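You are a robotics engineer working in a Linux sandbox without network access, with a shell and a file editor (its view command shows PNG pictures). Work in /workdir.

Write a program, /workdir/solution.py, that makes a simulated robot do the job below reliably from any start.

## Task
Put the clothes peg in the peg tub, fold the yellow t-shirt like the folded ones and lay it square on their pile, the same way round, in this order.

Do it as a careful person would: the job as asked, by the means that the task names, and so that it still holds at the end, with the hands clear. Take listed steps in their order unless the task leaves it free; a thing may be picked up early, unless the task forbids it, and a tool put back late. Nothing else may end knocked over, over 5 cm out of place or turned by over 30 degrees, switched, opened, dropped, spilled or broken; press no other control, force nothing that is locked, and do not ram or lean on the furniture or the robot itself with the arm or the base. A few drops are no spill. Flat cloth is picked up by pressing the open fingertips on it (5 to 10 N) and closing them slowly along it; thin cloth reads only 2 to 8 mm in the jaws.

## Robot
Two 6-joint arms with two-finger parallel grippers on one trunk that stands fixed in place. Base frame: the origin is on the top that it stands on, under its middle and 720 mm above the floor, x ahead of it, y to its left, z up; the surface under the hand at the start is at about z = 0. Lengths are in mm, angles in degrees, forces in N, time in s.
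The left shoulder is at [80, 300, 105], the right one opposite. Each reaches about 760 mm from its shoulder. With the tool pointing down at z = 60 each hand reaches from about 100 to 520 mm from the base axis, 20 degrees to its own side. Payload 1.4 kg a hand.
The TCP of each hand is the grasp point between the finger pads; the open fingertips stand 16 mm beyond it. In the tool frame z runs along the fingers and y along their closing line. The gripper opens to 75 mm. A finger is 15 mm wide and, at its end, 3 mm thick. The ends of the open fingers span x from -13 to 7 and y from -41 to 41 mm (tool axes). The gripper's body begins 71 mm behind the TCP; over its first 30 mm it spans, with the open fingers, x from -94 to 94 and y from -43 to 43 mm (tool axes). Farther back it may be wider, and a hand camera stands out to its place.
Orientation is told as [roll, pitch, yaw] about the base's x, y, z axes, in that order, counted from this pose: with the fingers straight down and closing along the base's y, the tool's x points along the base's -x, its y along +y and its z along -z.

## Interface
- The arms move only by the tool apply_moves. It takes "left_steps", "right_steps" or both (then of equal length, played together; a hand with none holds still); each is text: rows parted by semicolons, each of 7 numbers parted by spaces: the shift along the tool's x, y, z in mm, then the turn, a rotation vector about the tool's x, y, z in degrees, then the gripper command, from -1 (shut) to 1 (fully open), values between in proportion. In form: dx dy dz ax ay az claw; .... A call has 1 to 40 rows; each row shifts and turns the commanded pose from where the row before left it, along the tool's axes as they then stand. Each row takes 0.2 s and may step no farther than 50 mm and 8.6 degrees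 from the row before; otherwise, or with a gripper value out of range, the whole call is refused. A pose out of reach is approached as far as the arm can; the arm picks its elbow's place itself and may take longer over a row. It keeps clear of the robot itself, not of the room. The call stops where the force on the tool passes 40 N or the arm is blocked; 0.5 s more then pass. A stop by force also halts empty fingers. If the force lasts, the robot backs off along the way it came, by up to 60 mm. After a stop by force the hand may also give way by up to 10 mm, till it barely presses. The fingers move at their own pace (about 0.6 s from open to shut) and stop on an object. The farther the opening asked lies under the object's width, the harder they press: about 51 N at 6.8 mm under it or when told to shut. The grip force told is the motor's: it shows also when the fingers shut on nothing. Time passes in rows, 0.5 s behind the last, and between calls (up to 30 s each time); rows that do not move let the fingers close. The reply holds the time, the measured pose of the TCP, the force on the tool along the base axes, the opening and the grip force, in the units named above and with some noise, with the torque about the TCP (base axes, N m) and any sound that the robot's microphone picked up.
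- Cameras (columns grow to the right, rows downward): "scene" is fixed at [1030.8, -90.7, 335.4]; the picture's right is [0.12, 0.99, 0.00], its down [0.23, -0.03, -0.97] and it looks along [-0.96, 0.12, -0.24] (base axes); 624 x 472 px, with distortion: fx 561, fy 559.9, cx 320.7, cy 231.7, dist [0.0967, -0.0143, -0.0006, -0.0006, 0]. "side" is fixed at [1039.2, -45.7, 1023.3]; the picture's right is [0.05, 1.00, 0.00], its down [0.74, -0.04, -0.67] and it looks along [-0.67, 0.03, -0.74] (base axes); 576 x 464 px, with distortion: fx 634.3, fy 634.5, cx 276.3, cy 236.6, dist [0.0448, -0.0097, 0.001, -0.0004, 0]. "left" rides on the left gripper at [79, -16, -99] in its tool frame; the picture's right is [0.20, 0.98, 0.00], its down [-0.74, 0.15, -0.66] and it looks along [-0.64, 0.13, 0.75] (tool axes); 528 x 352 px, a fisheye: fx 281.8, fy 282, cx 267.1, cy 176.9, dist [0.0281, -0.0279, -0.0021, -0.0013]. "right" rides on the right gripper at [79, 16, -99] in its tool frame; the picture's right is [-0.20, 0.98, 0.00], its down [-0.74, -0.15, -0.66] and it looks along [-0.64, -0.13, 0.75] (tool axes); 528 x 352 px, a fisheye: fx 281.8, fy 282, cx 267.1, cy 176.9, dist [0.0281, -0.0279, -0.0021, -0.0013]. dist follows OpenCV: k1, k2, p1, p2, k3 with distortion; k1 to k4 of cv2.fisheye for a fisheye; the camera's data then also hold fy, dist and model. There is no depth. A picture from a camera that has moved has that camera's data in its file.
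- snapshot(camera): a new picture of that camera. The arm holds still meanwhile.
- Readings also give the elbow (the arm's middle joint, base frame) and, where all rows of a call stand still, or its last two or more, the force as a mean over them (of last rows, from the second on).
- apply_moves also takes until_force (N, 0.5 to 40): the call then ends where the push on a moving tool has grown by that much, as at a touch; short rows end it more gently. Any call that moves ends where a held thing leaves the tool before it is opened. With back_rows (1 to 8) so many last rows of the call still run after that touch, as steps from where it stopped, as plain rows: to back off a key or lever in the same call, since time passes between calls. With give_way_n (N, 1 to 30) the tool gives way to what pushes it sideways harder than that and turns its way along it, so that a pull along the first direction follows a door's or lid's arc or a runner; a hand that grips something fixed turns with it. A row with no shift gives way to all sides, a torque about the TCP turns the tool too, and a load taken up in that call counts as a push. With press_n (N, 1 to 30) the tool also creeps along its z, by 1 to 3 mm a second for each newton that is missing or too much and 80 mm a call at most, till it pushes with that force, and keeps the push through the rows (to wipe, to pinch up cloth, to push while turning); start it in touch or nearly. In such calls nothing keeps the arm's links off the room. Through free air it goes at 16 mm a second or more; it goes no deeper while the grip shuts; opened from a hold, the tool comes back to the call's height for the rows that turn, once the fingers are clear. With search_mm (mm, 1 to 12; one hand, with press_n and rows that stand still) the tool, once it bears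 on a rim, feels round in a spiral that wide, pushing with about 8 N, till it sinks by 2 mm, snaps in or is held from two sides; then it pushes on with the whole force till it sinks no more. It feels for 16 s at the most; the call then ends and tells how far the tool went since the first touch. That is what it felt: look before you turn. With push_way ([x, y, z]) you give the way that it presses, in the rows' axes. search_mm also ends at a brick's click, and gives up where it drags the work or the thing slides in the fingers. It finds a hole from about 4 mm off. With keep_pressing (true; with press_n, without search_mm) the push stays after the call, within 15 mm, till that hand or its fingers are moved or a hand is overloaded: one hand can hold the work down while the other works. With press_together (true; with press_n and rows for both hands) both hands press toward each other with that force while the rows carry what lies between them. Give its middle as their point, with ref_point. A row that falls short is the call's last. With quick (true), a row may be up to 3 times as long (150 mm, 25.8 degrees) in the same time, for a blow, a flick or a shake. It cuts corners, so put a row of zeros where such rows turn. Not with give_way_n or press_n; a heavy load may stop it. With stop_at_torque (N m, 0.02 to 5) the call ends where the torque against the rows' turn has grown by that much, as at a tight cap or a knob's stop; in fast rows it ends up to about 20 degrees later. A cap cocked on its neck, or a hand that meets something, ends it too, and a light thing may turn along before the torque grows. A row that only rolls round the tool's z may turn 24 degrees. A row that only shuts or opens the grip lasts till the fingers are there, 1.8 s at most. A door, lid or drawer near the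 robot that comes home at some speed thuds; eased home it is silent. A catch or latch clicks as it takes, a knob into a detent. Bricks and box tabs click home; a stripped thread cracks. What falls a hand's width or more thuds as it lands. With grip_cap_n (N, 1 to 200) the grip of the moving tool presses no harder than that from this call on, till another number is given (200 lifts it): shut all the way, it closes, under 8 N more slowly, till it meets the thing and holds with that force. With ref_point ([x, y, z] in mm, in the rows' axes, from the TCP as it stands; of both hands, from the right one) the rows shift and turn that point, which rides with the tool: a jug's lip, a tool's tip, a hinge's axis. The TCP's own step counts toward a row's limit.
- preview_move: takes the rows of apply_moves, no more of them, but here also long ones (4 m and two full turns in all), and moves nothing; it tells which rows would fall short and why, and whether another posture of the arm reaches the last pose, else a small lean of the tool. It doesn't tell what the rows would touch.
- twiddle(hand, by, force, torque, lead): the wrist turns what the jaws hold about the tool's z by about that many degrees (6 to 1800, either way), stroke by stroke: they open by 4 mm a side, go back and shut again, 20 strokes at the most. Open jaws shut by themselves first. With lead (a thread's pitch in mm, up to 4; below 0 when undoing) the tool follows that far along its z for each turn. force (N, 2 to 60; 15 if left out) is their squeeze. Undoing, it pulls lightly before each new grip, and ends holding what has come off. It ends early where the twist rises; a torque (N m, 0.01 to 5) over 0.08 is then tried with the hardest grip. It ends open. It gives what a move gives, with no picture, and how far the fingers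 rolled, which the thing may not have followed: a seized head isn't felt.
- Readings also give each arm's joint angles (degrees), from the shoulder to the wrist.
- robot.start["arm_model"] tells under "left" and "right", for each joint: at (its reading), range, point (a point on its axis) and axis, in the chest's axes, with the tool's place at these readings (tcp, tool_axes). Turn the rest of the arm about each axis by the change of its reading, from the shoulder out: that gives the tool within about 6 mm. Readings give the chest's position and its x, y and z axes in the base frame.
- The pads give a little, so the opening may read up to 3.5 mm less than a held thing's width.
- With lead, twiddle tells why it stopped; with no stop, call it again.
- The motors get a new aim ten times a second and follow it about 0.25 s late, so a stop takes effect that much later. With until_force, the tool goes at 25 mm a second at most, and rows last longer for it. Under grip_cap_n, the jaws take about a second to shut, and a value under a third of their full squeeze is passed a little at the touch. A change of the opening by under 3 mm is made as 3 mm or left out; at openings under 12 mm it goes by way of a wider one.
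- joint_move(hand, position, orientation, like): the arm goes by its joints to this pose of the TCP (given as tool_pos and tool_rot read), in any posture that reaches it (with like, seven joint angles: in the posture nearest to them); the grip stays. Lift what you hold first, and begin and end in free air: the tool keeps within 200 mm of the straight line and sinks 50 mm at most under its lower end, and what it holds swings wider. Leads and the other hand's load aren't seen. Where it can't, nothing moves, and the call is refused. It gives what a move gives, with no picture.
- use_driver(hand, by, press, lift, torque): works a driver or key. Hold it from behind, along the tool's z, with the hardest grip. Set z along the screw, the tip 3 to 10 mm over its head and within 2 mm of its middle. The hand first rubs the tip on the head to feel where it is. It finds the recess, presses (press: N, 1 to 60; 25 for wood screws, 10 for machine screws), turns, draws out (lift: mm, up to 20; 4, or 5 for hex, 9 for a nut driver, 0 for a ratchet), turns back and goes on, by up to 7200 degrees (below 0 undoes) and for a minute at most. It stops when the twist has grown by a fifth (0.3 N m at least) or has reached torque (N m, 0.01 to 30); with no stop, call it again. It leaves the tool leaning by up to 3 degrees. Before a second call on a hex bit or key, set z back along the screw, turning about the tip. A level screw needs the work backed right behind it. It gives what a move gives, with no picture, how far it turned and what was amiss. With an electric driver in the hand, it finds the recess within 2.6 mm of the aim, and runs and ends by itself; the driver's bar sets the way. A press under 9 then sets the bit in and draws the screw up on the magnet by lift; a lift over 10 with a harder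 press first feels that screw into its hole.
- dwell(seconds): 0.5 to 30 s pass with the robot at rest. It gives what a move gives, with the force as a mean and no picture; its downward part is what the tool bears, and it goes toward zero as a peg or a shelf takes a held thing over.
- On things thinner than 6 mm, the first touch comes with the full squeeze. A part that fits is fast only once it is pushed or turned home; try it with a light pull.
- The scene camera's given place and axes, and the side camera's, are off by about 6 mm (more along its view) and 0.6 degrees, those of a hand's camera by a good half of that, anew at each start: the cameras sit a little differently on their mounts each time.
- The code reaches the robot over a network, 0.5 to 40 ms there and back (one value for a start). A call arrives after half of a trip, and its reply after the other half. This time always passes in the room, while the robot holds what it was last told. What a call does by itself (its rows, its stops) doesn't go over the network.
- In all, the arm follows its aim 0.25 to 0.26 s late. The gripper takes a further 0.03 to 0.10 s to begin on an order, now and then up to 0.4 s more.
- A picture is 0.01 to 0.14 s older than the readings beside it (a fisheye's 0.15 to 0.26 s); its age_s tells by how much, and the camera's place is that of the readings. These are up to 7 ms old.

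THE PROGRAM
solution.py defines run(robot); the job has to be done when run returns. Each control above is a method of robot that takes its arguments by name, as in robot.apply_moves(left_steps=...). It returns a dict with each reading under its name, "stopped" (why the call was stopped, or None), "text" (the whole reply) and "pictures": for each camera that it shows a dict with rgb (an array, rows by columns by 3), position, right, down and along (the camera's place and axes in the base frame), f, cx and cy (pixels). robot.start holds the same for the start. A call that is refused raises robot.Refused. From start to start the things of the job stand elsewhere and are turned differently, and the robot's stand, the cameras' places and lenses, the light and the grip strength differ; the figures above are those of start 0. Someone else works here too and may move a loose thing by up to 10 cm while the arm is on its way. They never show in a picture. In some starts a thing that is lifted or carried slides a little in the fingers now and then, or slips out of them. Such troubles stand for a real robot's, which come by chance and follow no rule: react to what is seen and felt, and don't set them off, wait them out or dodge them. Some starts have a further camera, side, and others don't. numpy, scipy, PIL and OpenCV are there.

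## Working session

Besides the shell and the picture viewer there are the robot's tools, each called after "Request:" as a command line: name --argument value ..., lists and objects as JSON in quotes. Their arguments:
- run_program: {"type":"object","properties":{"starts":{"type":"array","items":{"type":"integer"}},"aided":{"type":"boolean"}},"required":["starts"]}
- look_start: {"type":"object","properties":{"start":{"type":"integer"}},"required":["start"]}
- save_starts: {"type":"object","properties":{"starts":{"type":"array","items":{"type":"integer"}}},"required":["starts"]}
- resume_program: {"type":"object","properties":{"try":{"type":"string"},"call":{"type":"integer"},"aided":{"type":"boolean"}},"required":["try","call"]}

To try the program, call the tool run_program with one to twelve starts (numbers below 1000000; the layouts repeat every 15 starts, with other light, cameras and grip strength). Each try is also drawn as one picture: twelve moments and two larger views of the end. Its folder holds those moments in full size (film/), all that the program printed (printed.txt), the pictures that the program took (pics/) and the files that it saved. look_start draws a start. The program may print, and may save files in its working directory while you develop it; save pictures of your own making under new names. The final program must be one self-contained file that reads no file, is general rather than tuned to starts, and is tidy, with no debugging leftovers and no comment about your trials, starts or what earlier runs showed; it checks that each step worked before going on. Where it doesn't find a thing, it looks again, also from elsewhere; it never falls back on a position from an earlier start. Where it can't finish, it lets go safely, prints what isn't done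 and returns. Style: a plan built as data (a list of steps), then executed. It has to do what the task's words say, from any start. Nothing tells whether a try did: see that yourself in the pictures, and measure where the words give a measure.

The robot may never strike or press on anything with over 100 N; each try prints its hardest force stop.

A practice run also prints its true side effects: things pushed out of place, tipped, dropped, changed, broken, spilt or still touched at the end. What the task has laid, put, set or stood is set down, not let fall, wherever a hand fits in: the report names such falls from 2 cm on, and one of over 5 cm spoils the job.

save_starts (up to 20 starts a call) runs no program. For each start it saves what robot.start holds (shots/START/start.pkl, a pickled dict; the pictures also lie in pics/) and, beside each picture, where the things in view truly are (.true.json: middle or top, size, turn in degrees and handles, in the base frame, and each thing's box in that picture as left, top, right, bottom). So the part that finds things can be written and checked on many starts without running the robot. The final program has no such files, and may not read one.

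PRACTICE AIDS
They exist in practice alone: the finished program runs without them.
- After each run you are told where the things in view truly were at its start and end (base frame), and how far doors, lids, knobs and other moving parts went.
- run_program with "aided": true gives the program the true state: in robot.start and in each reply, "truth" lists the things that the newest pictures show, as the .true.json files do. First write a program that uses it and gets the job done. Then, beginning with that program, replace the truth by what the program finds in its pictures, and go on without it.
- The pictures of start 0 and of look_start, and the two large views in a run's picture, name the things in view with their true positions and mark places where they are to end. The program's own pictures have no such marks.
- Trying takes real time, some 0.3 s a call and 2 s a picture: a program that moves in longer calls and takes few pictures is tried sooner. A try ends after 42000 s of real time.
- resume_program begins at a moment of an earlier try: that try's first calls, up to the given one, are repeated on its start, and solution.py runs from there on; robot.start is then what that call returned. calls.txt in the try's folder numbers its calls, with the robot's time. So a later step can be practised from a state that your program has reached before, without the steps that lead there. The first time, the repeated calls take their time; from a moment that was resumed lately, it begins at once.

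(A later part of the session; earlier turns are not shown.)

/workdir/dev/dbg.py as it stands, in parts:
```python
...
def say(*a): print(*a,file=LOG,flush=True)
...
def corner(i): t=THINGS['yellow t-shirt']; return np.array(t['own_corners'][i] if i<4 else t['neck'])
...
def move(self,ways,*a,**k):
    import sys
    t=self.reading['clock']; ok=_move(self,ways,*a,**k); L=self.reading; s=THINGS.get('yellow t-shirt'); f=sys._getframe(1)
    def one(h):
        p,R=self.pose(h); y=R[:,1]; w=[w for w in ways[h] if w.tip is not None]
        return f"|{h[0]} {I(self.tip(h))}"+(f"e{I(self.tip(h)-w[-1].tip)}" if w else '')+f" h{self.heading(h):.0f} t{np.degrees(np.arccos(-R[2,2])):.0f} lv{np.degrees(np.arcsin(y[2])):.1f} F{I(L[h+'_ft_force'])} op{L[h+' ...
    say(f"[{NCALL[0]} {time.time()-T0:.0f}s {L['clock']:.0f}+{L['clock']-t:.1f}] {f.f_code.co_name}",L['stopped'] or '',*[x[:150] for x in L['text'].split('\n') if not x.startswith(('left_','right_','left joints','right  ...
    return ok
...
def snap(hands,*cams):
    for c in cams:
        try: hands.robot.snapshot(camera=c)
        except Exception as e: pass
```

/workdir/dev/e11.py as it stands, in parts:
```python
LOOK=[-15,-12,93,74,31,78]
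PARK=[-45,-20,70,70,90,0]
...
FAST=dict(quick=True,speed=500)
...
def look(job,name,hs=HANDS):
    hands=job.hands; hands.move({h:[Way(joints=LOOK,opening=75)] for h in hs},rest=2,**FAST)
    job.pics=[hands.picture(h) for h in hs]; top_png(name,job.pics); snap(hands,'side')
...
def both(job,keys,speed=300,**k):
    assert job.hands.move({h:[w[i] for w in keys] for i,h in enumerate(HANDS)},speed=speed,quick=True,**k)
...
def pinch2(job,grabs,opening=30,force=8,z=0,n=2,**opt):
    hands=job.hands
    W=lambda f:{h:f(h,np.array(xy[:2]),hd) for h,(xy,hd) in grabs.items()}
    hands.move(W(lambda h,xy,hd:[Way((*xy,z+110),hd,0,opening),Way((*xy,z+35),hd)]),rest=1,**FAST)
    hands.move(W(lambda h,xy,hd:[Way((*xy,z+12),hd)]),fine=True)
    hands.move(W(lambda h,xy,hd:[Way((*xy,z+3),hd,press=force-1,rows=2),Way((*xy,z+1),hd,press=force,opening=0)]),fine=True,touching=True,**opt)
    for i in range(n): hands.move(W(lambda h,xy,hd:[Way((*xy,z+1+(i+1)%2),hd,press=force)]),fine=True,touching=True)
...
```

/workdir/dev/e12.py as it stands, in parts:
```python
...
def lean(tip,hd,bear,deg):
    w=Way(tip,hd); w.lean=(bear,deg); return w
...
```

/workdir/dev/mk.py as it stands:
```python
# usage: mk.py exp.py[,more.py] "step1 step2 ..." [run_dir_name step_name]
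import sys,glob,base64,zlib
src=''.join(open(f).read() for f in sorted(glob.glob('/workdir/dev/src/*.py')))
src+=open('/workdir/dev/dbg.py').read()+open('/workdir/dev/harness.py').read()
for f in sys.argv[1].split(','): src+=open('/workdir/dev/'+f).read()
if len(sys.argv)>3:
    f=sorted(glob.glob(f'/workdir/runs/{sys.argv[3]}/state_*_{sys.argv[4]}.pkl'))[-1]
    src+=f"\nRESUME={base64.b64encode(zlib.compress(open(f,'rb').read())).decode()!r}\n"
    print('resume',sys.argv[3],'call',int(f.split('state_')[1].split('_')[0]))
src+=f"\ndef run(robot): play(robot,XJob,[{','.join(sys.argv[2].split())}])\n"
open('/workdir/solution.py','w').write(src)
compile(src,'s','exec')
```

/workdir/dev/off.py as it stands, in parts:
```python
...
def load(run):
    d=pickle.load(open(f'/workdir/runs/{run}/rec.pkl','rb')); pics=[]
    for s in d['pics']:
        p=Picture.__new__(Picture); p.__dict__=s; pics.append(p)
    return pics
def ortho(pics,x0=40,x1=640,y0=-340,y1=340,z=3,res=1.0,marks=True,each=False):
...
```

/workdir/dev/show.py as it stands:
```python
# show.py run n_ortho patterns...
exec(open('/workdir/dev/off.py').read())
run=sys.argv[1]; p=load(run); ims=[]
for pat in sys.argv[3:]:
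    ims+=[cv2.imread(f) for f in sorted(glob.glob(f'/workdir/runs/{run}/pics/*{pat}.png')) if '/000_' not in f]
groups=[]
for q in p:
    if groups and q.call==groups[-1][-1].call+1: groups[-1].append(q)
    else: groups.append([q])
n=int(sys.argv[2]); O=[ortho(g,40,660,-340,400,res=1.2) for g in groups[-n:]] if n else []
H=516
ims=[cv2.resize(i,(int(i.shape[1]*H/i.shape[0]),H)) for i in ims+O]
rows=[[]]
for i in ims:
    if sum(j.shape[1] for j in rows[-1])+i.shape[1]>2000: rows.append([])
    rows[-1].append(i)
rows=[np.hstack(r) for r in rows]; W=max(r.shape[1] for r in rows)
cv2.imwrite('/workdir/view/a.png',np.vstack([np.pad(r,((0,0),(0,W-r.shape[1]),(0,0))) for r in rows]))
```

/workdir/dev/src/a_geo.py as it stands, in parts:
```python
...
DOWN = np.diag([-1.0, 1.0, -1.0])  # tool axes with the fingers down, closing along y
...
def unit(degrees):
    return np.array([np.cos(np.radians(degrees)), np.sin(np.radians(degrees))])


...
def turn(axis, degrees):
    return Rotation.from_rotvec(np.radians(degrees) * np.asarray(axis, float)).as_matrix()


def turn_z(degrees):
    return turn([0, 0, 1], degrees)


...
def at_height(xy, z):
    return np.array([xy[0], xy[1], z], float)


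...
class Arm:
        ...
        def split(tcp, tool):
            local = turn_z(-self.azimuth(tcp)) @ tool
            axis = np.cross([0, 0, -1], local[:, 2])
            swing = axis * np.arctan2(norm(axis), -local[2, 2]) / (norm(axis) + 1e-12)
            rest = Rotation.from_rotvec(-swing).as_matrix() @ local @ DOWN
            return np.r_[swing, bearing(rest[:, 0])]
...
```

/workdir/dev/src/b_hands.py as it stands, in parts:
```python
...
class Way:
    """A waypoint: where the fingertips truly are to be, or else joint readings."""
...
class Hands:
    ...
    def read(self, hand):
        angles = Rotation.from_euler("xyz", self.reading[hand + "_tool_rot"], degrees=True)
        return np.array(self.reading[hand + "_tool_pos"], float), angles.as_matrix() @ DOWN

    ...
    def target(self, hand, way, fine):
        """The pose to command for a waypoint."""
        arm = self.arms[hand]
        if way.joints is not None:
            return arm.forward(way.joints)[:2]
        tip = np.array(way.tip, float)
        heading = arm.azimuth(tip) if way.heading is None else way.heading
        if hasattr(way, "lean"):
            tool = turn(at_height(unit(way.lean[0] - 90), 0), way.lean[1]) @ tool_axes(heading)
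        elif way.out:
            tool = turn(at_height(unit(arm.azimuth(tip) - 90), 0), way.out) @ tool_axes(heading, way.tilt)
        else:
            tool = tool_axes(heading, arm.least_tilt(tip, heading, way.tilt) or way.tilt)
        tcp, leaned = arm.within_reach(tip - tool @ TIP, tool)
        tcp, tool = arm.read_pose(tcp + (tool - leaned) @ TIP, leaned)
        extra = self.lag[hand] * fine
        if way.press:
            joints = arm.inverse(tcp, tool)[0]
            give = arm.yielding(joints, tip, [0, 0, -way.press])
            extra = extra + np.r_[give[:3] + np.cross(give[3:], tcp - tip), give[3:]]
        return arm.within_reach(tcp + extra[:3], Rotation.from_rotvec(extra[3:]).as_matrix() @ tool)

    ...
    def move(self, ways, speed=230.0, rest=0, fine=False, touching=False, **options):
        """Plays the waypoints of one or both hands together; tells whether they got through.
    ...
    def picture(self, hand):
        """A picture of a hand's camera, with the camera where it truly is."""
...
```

View /workdir/view/a.png

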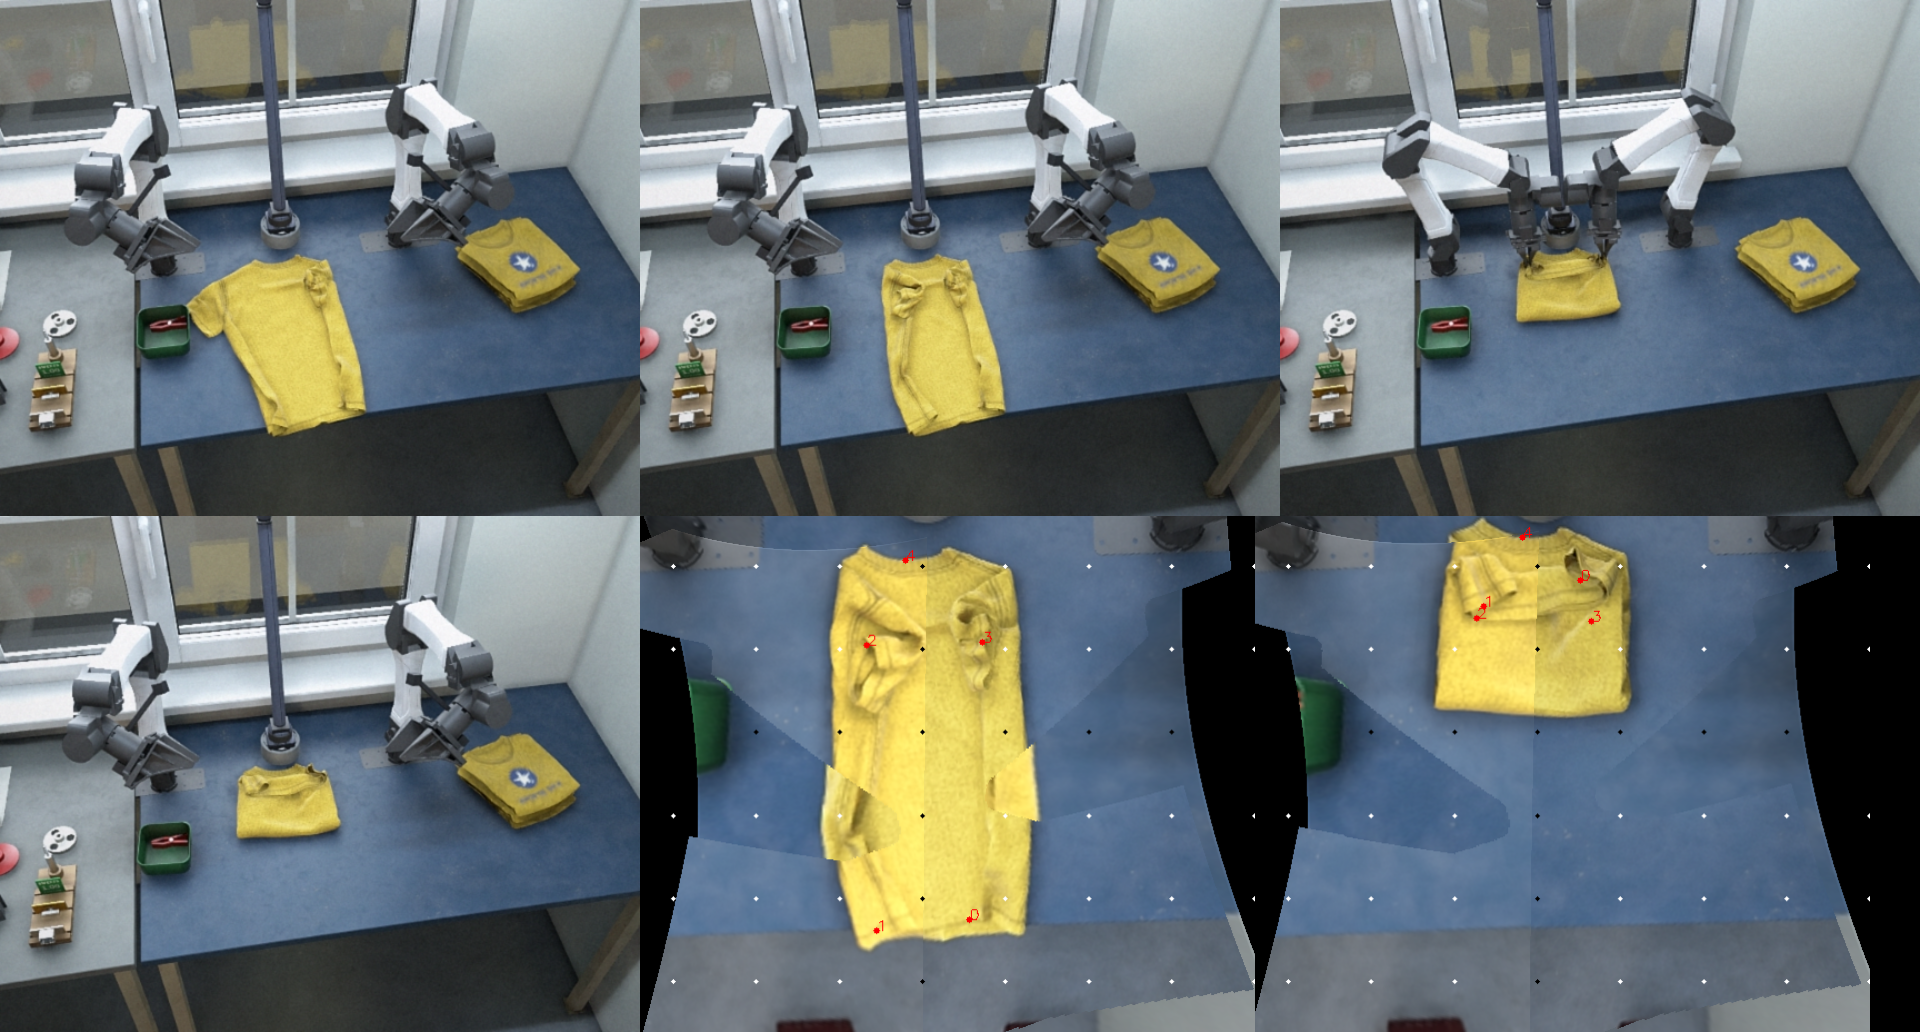

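```bash
cd /workdir; cat > dev/e13.py <<'E'
def scoop(job,edge,inward,hd,deg=50,opening=50,depth=30,h='left'):
    """lower finger slides under the edge"""
    hands=job.hands; d=at_height(unit(inward),0); e=at_height(edge,0); a=np.radians(deg)
    up=d*np.cos(a)+np.array([0,0,np.sin(a)])
    def W(s,z,op,**k):
        w=lean(e+d*s+[0,0,z]+up*(op/2+2),hd,inward,deg); w.opening=op
        for n,v in k.items(): setattr(w,n,v)
        return w
    hands.move({h:[W(-25,110,opening),W(-25,30,opening)]},rest=1,**FAST)
    hands.move({h:[W(-22,10,opening)]},fine=True)
    hands.move({h:[W(-18,0,opening,press=3,rows=2),W(depth,0,opening,press=3)]},fine=True,touching=True,speed=100); snap(hands,'side','scene',h)
    hands.move({h:[W(depth,1,12,rows=4),Way(opening=0)]},fine=True,touching=True)
def t2grab(job):
    scoop(job,(162,108),-90,0)
def t2carry(job):
    hands=job.hands; h='left'; c=np.array([208,552.]); yaw=111; b=unit(yaw)
    hands.move({h:[lean((170,50,90),0,-90,40),lean((200,0,200),0,-90,30),lean((300,30,280),0,-60,35),Way((370,250,320),0,50)]},speed=200); snap(hands,'side','scene')
    P=lambda s,z,d:lean((*(c+b*s),62+z),yaw-90,yaw,d)
    hands.move({h:[P(60,250,60),P(95,225,60)]},speed=200,rest=2); snap(hands,'side','scene')
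    hands.move({h:[P(80,180,55),P(0,110,50),P(-60,45,45),P(-82,14,45)]},speed=130); snap(hands,'side','scene')
    hands.move({h:[Way(opening=25),P(-125,25,45),P(-150,120,30)]},speed=150)
    hands.move({h:[Way((260,480,260),60,40)]},rest=2); job.pics=[hands.picture(h)]; snap(hands,'side','scene')
E
python3 dev/mk.py e11.py,e12.py,e13.py "t2grab t2carry" 029_start12 half2
```

```text
resume 029_start12 call 144
```

Request:
resume_program --try "029_start12" --call 144 --aided true

```text
start 12: the program ran to its end; ended at 202 s after 21 calls; force stops 1, the hardest at 40 N; side effects: none; picture: runs/030_start12/film.png
truly, at the start (base frame, mm): clothes peg middle [420.0, -144.0, 9.0], turned -140.0 degrees; tub top [239.0, -137.0, 4.0], turned 77.0 degrees; yellow t-shirt middle [257.0, 174.0, 26.0], its own corners (two of the hem, then the upper outer ends) [[303.0, 212.0, 6.0], [292.0, 160.0, 2.0], [238.0, 203.0, 1.0], [302.0, 35.0, 7.0]], the middle of its top edge [230.0, 126.0, 2.0], 20% lying open; peg tub middle [239.0, -137.0, 25.0], turned 77.0 degrees; price sign middle [363.0, -535.0, 48.0], turned 90.0 degrees; coin plate middle [415.0, -535.0, 38.0], turned 90.0 degrees; parts block middle [383.0, -535.0, 24.0], turned 90.0 degrees; centre rod middle [310.0, -535.0, 70.0], turned 90.0 degrees; chute plate middle [475.0, -535.0, 35.0], turned 90.0 degrees; dosing wheel middle [213.0, -535.0, 21.0], turned 90.0 degrees; folded yellow t-shirt middle [204.0, 546.0, 31.0], turned 112.0 degrees; folded yellow t-shirt middle [208.0, 552.0, 52.0], turned 111.0 degrees; folded yellow t-shirt middle [207.0, 551.0, 10.0], turned 109.0 degrees; coin box middle [392.0, -661.0, 51.0], turned 105.0 degrees; domed lid middle [248.0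, -665.0, 24.0], turned 90.0 degrees
truly, at the end (base frame, mm): clothes peg middle [256.0, -291.0, 13.0], turned -88.0 degrees; tub top [285.0, -298.0, 4.0], turned 85.0 degrees; yellow t-shirt middle [226.0, 536.0, 83.0], its own corners (two of the hem, then the upper outer ends) [[202.0, 508.0, 69.0], [101.0, 540.0, 74.0], [235.0, 441.0, 14.0], [238.0, 506.0, 87.0]], the middle of its top edge [102.0, 546.0, 80.0], 20% lying open; folded yellow t-shirt middle [208.0, 552.0, 52.0], turned 111.0 degrees; folded yellow t-shirt middle [204.0, 546.0, 31.0], turned 112.0 degrees; folded yellow t-shirt middle [207.0, 551.0, 10.0], turned 109.0 degrees; peg tub middle [285.0, -298.0, 25.0], turned 85.0 degrees; centre rod middle [310.0, -535.0, 70.0], turned 90.0 degrees; price sign middle [363.0, -535.0, 48.0], turned 90.0 degrees
```

```bash
cd /workdir; r=$(ls runs | tail -1); cut -c1-300 runs/$r/log.txt; python3 dev/show.py $r 0 side scene left
```

```text
== t2grab
[145 132s 178+1.7] scoop  stops so far: 2, the hardest at 55 N |l [169,110,50]e[7,-5,0] h0 t50 lv-49.9 F[-1,0,0] op50.1/0 T [[117,52,61],[148,-65,42],[163,-73,21],[166,65,21]] [66,-18,2]
[146 135s 178+0.8] scoop  stops so far: 2, the hardest at 55 N |l [160,114,30]e[-2,1,-1] h-0 t50 lv-50.1 F[-1,-2,2] op50.1/0 T [[117,52,61],[148,-65,42],[163,-73,21],[166,64,21]] [66,-18,2]
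[147 144s 180+1.2] scoop stopped in row 4 (left hand): the force on the tool passed its limit at 40 N (the readings are from after the stop); the commanded pose is now the measured one stops so far: 3, the hardest at 55 N stopped in row 4 (left hand): the force on the tool passed its limit at 40 N (
[151 203s 186+6.8] scoop  stops so far: 3, the hardest at 55 N |l [163,71,11]e[1,-2,4] h-0 t51 lv-50.8 F[1,1,3] op4.5/18 T [[129,47,63],[149,-68,42],[163,-75,21],[166,42,13]] [64,-23,2]
== t2carry
[152 236s 190+4.0] t2carry  stops so far: 3, the hardest at 55 N |l [369,246,316]e[-1,-4,-4] h-0 t49 lv-0.2 F[2,0,1] op4.2/17 T [[351,175,268],[393,163,108],[426,169,1],[395,230,283]] [333,257,149]
[155 271s 194+3.8] t2carry  stops so far: 3, the hardest at 55 N |l [171,642,284]e[-3,2,-3] h22 t59 lv59.2 F[2,1,0] op4.2/17 T [[172,569,240],[178,494,119],[235,437,16],[190,639,253]] [100,586,151]
[158 306s 197+3.1] t2carry  stops so far: 3, the hardest at 55 N |l [237,479,79]e[0,4,3] h22 t46 lv45.9 F[-2,1,2] op4.2/16 T [[203,507,69],[101,540,74],[235,440,15],[239,504,82]] [104,544,81]
[161 329s 200+2.4] t2carry  stops so far: 3, the hardest at 55 N |l [267,414,181]e[5,2,-1] h28 t34 lv30.7 F[5,0,3] op25.2/0 T [[202,508,69],[101,540,74],[235,441,14],[238,506,87]] [102,546,80]
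[162 330s 202+2.2] t2carry  stops so far: 3, the hardest at 55 N |l [258,479,258]e[-2,-1,-2] h60 t40 lv0.5 F[0,0,-2] op25.2/0 T [[202,508,69],[101,540,74],[235,441,14],[238,506,87]] [102,546,80]
```

View /workdir/view/a.png

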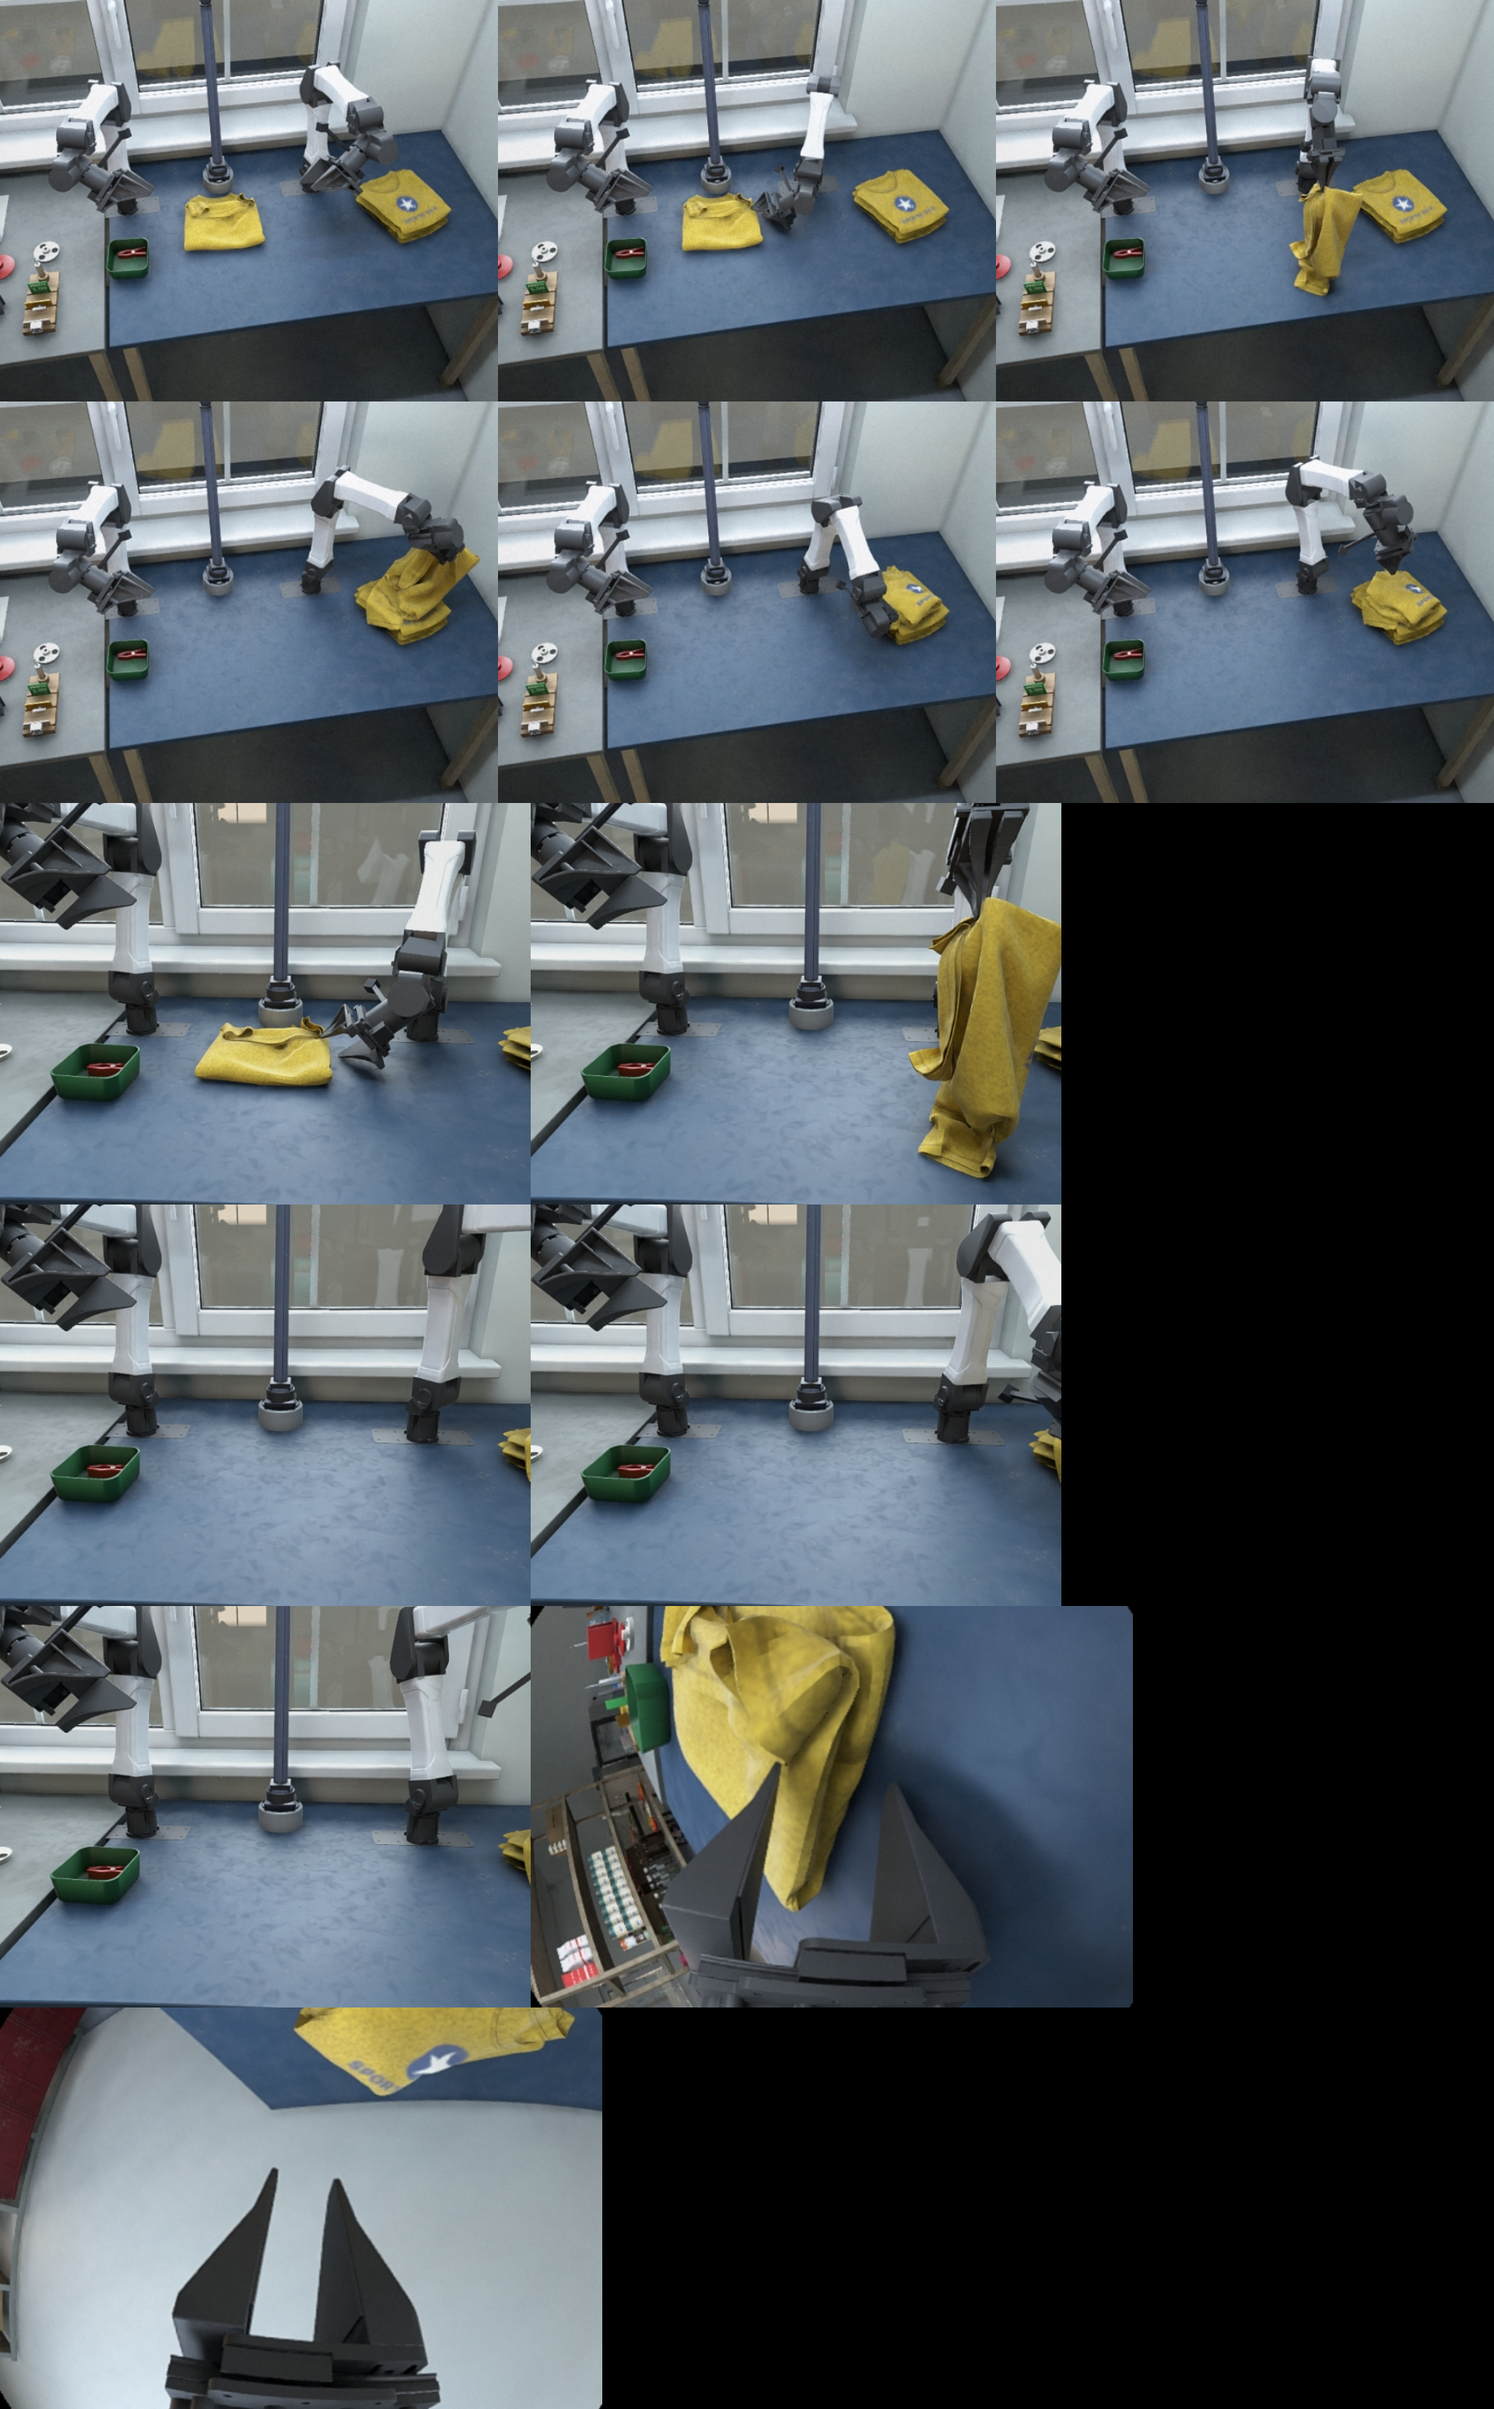

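```bash
cd /workdir; ls runs/028_start12/*.pkl; cat > /tmp/v.py <<'E'
exec(open('/workdir/dev/off.py').read())
p=load('028_start12'); print([q.call for q in p])
cv2.imwrite('/workdir/view/a.png',np.hstack([ortho(p[0:2],40,620,-340,340),ortho(p[2:4],40,620,-340,340)]))
E
python3 /tmp/v.py; cut -c1-260 runs/028_start12/log.txt | head -14
```

```text
runs/028_start12/rec.pkl
runs/028_start12/state_103_let_go.pkl
runs/028_start12/state_113_hems.pkl
runs/028_start12/state_123_sleeves3.pkl
[101, 102, 111, 112, 121, 122]
== let_go
[99 145s 126+1.4] release  |l [167,201,104]e[2,2,-2] h-109 t1 lv0.0 F[-3,2,-4] op34.5/0 |r [171,-200,99]e[3,-2,-3] h109 t1 lv0.0 F[-1,-1,-2] op35.1/0 T [[523,147,5],[543,-167,1],[191,-257,1],[162,200,11]] [103,-14,2]
[100 147s 129+2.8] look  |l [338,204,329] h98 t59 lv-32.8 F[-1,-1,-2] op74.7/0 |r [343,-179,339] h-93 t64 lv40.3 F[0,0,0] op75.0/0 T [[523,147,5],[543,-167,1],[191,-257,1],[162,200,11]] [103,-14,2]
== hems
edges 186.0 -158.0 3.0
[104 151s 132+2.3] pinch2  |l [499,182,20]e[-1,6,-15] h-12 t3 lv0.4 F[-4,1,-4] op30.0/0 |r [505,-148,32]e[5,0,-3] h12 t4 lv-0.5 F[10,2,4] op29.7/0 T [[523,147,5],[543,-167,1],[191,-257,1],[162,200,11]] [103,-14,2]
[105 151s 132+0.7] pinch2  |l [502,177,24]e[2,1,12] h-12 t1 lv0.1 F[-14,5,-4] op30.0/0 |r [499,-150,16]e[-1,-2,4] h12 t2 lv-0.2 F[13,5,2] op29.7/0 T [[523,147,5],[543,-167,1],[191,-257,1],[162,200,11]] [103,-14,2]
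[106 163s 134+1.7] pinch2  |l [498,172,0]e[-2,-4,-1] h-12 t2 lv-1.1 F[2,0,5] op2.1/57 |r [497,-148,0]e[-3,0,-1] h12 t1 lv-0.1 F[-1,0,6] op2.4/57 T [[519,150,9],[540,-169,7],[191,-257,1],[165,201,11]] [103,-14,2]
[107 183s 136+2.4] both  |l [503,80,13]e[3,10,-3] h-11 t29 lv-28.6 F[13,-4,3] op2.1/57 |r [503,-50,22]e[3,-8,6] h12 t29 lv28.5 F[-1,-2,0] op2.1/57 T [[523,63,21],[549,-84,19],[207,-256,8],[182,202,13]] [102,-15,2]
[109 194s 138+1.7] both  |l [499,147,137]e[-1,3,7] h-13 t20 lv-11.6 F[-8,1,-4] op22.2/0 |r [501,-117,128]e[1,-1,-2] h13 t20 lv12.1 F[13,4,5] op22.2/0 T [[524,54,20],[548,-84,17],[208,-256,8],[182,202,13]] [102,-15,2]
[110 195s 140+1.9] look  |l [340,201,327] h98 t59 lv-32.5 F[0,2,2] op75.0/0 |r [342,-183,343] h-94 t64 lv40.8 F[0,4,-1] op75.0/0 T [[524,54,20],[548,-84,17],[208,-256,8],[182,202,13]] [102,-15,2]
== sleeves3
{'left': array([182., 196.]), 'right': array([ 232., -234.])} 3.0
[114 203s 142+2.3] pinch2  |l [185,196,36]e[3,0,1] h26 t0 lv-0.2 F[0,2,2] op30.3/0 |r [223,-233,46]e[-9,1,11] h-26 t2 lv0.0 F[-3,1,10] op30.0/0 T [[524,54,20],[548,-84,16],[205,-256,8],[182,202,13]] [102,-15,2]
```

View /workdir/view/a.png

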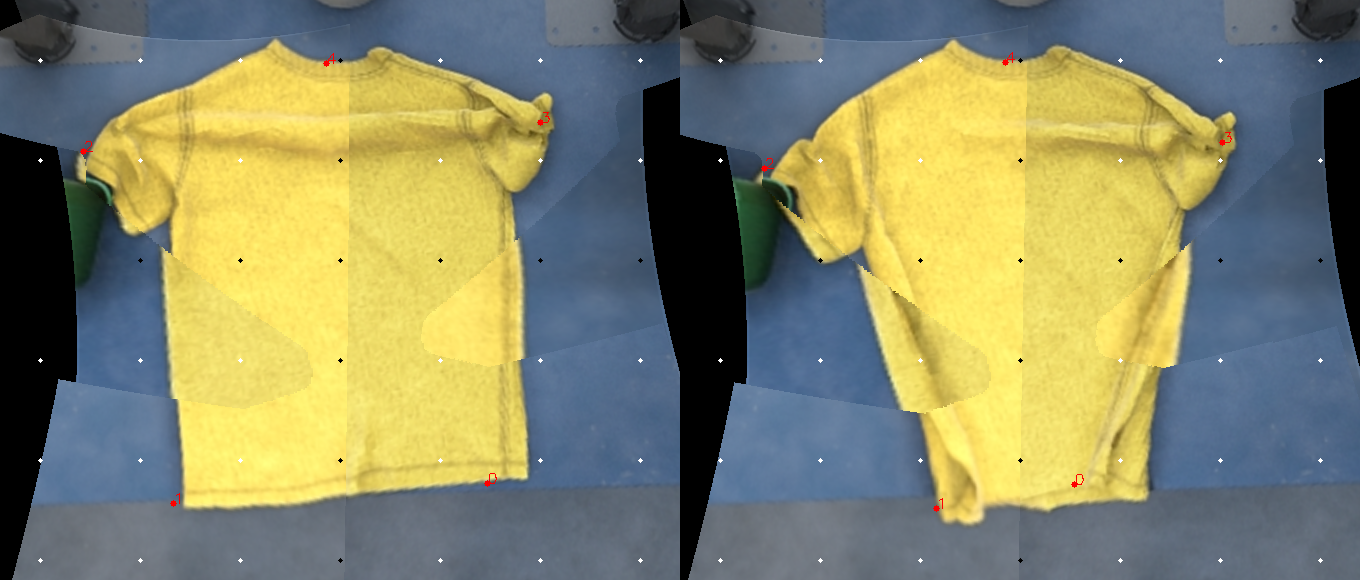

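```bash
cd /workdir; python3 - <<'E'
s=open('dev/src/b_hands.py').read()
s=s.replace('''        if hasattr(way, "lean"):
''','''        if hasattr(way, "tool"):
            tool = way.tool
        elif hasattr(way, "lean"):
''')
open('dev/src/b_hands.py','w').write(s)
E
cat >> dev/e13.py <<'E'
def TW(tip,hd,tilt=0,ln=0,roll=0,**k):
    w=Way(tip,hd,**k); w.tool=turn_z(hd)@turn([0,-1,0],tilt)@turn([1,0,0],ln)@DOWN@turn_z(roll); return w
def half3(job):
    hands=job.hands; yl,yr=122,-92; yc=(yl+yr)/2; s=(yl-yr)/2-14; xg=512
    pinch2(job,{'left':((xg,yc+s),-5),'right':((xg,yc-s),5)},n=0,opening=40,z=1)
    def W(x,z,ln,roll,t=0,y=5,s=s-4): return (TW((x,y+s,z),0,t,-ln,roll),TW((x,y-s,z),0,t,ln,-roll))
    job.W=None
    both(job,[W(515,70,25,15,15,y=10),W(510,150,45,45,25),W(500,205,50,70,30)],speed=150,rest=2); snap(hands,'side','scene')
    xn=corner(4)[0]-20; say('neck top',xn); y=corner(4)[1]; xf=xn+245; R=241-28
    A=lambda a,k=1:(xf+R*np.cos(np.radians(a)),R*np.sin(np.radians(a))*k+18)
    both(job,[W(*A(95,.85),50,100,20,y),W(*A(130,.8),50,130,5,y),W(*A(160,.7),50,155,0,y),W(*A(180),50,165,0,y)],speed=150); snap(hands,'side')
    both(job,[(Way(opening=20),)*2,W(xf-R,50,50,165,0,y,s+40),W(xf-R+30,150,30,120,0,y,s+80)],speed=200)
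    look(job,'half')
def t4(job):
    hands=job.hands; h='left'; n=corner(4); g=np.array([n[0]+14,n[1]]); tau=20
    hands.move({'right':[Way(joints=PARK)]},**FAST)
    W=lambda z,ln=10,**k:TW((*g,z),-90,tau,ln,**k)
    hands.move({h:[W(120,opening=50),W(50)]},rest=2,**FAST); hands.move({h:[W(30)]},fine=True)
    hands.move({h:[W(8,press=7,rows=2),W(4,press=8,opening=0)]},fine=True,touching=True)
    hands.move({h:[TW((g[0]+25,g[1],90),-90,tau,30),TW((g[0]+110,g[1],210),-90,tau,25),TW((g[0]+190,g[1]+30,300),-80,tau+15,10)]},speed=180); snap(hands,'side','scene')
    c=np.array([208,552.]); yaw=111; a=unit(yaw-90)
    P=lambda s,z,d,t=tau:TW((*(c+a*s),62+z),yaw,t,-d)
    hands.move({h:[TW((440,300,320),10,45),P(125,255,25,35)]},speed=200,rest=4); snap(hands,'side')
    hands.move({h:[P(125,215,25,30),P(50,150,30),P(-40,70,35),P(-90,22,40)]},speed=130); snap(hands,'side')
    hands.move({h:[Way(opening=22),P(-120,40,40),P(-130,120,20)]},speed=150)
    hands.move({h:[Way((170,440,250),50,10)]},rest=2); job.pics=[hands.picture(h)]
    hands.move({h:[Way(joints=LOOK)]},**FAST); snap(hands,'side')
E
cat > dev/show.py <<'E'
# show.py run n_ortho patterns...   (side pictures are cropped; H from env)
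exec(open('/workdir/dev/off.py').read())
run=sys.argv[1]
if run=='last': run=sorted(os.listdir('/workdir/runs'))[-1]
p=load(run); ims=[]
for pat in sys.argv[3:]:
    skip=int(pat.split(':')[1]) if ':' in pat else 0; pat=pat.split(':')[0]
    L=[cv2.imread(f) for f in sorted(glob.glob(f'/workdir/runs/{run}/pics/*{pat}.png')) if '/000_' not in f][skip:]
    ims+=[i[int(.15*len(i)):int(.9*len(i)),int(.1*i.shape[1]):] if pat=='side' else i for i in L]
groups=[]
for q in p:
    if groups and q.call==groups[-1][-1].call+1: groups[-1].append(q)
    else: groups.append([q])
n=int(sys.argv[2]); O=[ortho(g,20,620,-340,400,res=1.2) for g in groups[-n:]] if n else []
H=int(os.environ.get('H',330))
ims=[cv2.resize(i,(int(i.shape[1]*H/i.shape[0]),H),interpolation=cv2.INTER_AREA) for i in ims+O]
rows=[[]]
for i in ims:
    if sum(j.shape[1] for j in rows[-1])+i.shape[1]>2000: rows.append([])
    rows[-1].append(i)
rows=[np.hstack(r) for r in rows]; W=max(r.shape[1] for r in rows)
cv2.imwrite('/workdir/view/a.png',np.vstack([np.pad(r,((0,0),(0,W-r.shape[1]),(0,0))) for r in rows]))
E
sed -i "s/if not x.startswith(('left_',/if not x.startswith(('stops so far','left_',/" dev/dbg.py
python3 dev/mk.py e11.py,e12.py,e13.py "half3 t4" 029_start12 sleeve_r
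```

```text
resume 029_start12 call 131
```

Request:
resume_program --try "029_start12" --call 131 --aided true

```text
start 12: the simulator could not run this start; take another
```

```bash
cd /workdir; r=$(ls runs | tail -1); cut -c1-300 runs/$r/log.txt; python3 dev/show.py $r 0 side:1 scene left
```

```text
== half3
[132 53s 164+2.0] pinch2  |l [516,107,28]e[4,-1,-8] h-5 t10 lv-0.2 F[-5,3,-4] op39.6/0 |r [511,-75,26]e[-1,3,-10] h5 t10 lv-1.1 F[6,3,-4] op39.6/0 T [[525,56,13],[538,-55,10],[195,-67,31],[192,72,26]] [93,-20,2]
[133 61s 165+0.9] pinch2  |l [518,105,24]e[6,-3,11] h-5 t9 lv-0.4 F[-9,4,-2] op39.6/0 |r [523,-72,41]e[11,6,28] h5 t16 lv1.9 F[0,1,0] op39.6/0 T [[525,57,13],[538,-56,10],[195,-67,31],[192,72,25]] [93,-20,2]
[134 70s 166+1.0] pinch2 stopped in row 3 (right hand): the force on the tool passed its limit at 45 N (the readings are from after the stop); the commanded pose is now the measured one stopped in row 3 (right hand): the force on the tool passed its limit at 45 N (the readings are from after the sto
[135 91s 168+2.4] both  |l [502,95,202]e[2,1,-3] h-77 t54 lv12.6 F[4,-1,3] op3.0/57 |r [500,-84,200]e[0,0,-5] h77 t56 lv-12.5 F[1,1,1] op3.3/57 T [[510,35,211],[490,-66,203],[325,-41,31],[345,92,27]] [230,19,2]
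neck top 210.0
Traceback (most recent call last):
  File "/workdir/dev/show.py", line 5, in <module>
    p=load(run); ims=[]
  File "<string>", line 4, in load
FileNotFoundError: [Errno 2] No such file or directory: '/workdir/runs/031_start12/rec.pkl'
```

View /workdir/view/a.png

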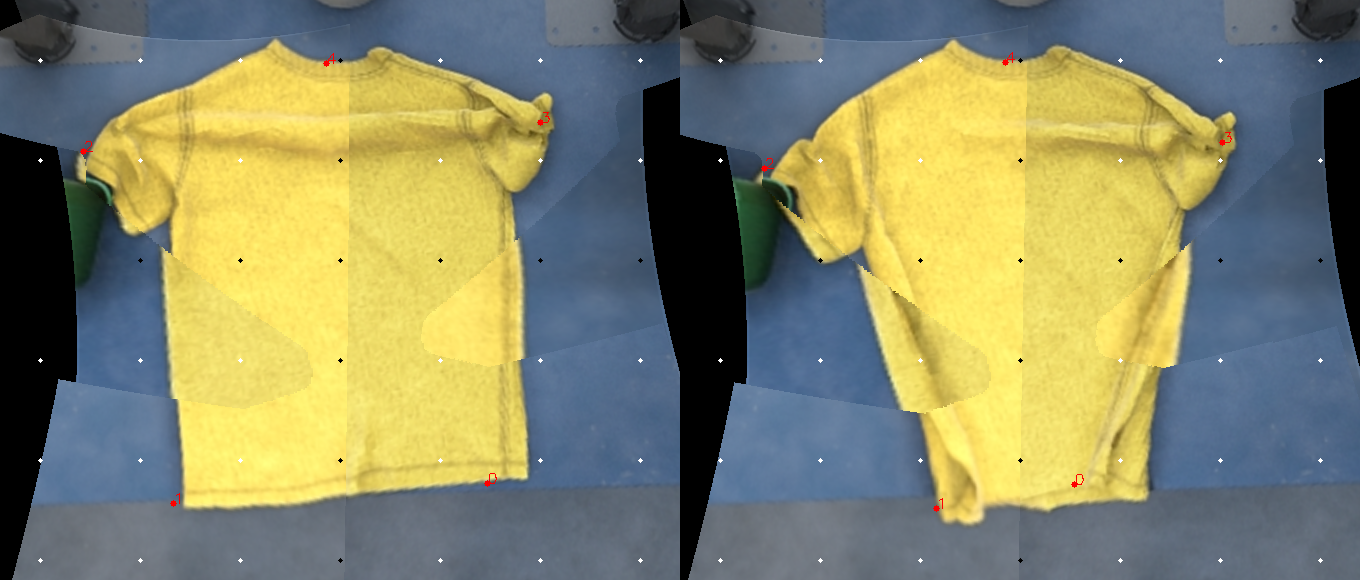

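```bash
cd /workdir; ls -la --time-style=full-iso runs/031_start12 runs/031_start12/pics; cat runs/031_start12/printed.txt | tail; tail -5 runs/031_start12/calls.txt | cut -c1-400; cat runs/031_start12/log.txt | cut -c1-900
```

```text
runs/031_start12:
total 76
drwxr-xr-x  4 agent agent  4096 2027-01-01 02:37:56.802231836 +0000 .
drwxr-xr-x 42 agent agent  4096 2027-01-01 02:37:06.702230005 +0000 ..
drwxr-xr-x  2 agent agent  4096 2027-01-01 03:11:50.590306169 +0000 .link
-rw-r--r--  1 agent agent  1169 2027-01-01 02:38:39.814233408 +0000 log.txt
drwxr-xr-x  2 agent agent  4096 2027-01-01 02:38:39.807420213 +0000 pics
-rw-r--r--  1 agent agent     0 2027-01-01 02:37:07.029662303 +0000 printed.txt
-rw-r--r--  1 agent agent 56857 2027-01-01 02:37:06.707575442 +0000 solution.py

runs/031_start12/pics:
total 1176
drwxr-xr-x 2 agent agent   4096 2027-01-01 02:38:39.807420213 +0000 .
drwxr-xr-x 4 agent agent   4096 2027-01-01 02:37:56.802231836 +0000 ..
-rw-r--r-- 1 agent agent    274 1970-01-01 00:00:00.000000000 +0000 163_side.json
-rw-r--r-- 1 agent agent 399205 1970-01-01 00:00:00.000000000 +0000 163_side.png
-rw-r--r-- 1 agent agent    274 1970-01-01 00:00:00.000000000 +0000 168_side.json
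-rw-r--r-- 1 agent agent 393827 1970-01-01 00:00:00.000000000 +0000 168_side.png
-rw-r--r-- 1 agent agent    274 1970-01-01 00:00:00.000000000 +0000 169_scene.json
-rw-r--r-- 1 agent agent 384700 1970-01-01 00:00:00.000000000 +0000 169_scene.png
== half3
[132 53s 164+2.0] pinch2  |l [516,107,28]e[4,-1,-8] h-5 t10 lv-0.2 F[-5,3,-4] op39.6/0 |r [511,-75,26]e[-1,3,-10] h5 t10 lv-1.1 F[6,3,-4] op39.6/0 T [[525,56,13],[538,-55,10],[195,-67,31],[192,72,26]] [93,-20,2]
[133 61s 165+0.9] pinch2  |l [518,105,24]e[6,-3,11] h-5 t9 lv-0.4 F[-9,4,-2] op39.6/0 |r [523,-72,41]e[11,6,28] h5 t16 lv1.9 F[0,1,0] op39.6/0 T [[525,57,13],[538,-56,10],[195,-67,31],[192,72,25]] [93,-20,2]
[134 70s 166+1.0] pinch2 stopped in row 3 (right hand): the force on the tool passed its limit at 45 N (the readings are from after the stop); the commanded pose is now the measured one stopped in row 3 (right hand): the force on the tool passed its limit at 45 N (the readings are from after the stop); the commanded pose is now the me |l [519,99,17]e[7,-9,15] h-5 t8 lv-1.4 F[3,-2,1] op3.0/57 |r [512,-78,5]e[0,0,3] h5 t10 lv0.1 F[13,6,3] op36.9/5 T [[533,64,9],[537,-59,17],[195,-67,31],[193,71,26]] [94,-20,2]
[135 91s 168+2.4] both  |l [502,95,202]e[2,1,-3] h-77 t54 lv12.6 F[4,-1,3] op3.0/57 |r [500,-84,200]e[0,0,-5] h77 t56 lv-12.5 F[1,1,1] op3.3/57 T [[510,35,211],[490,-66,203],[325,-41,31],[345,92,27]] [230,19,2]
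neck top 210.0tail: cannot open 'runs/031_start12/calls.txt' for reading: No such file or directory
```

```bash
cd /workdir; python3 -c "
import cv2,numpy as np
a=cv2.imread('runs/031_start12/pics/168_side.png');b=cv2.imread('runs/031_start12/pics/169_scene.png')
cv2.imwrite('view/a.png',np.hstack([a,b[:len(a)]]))"
```

```text
(no output)
```

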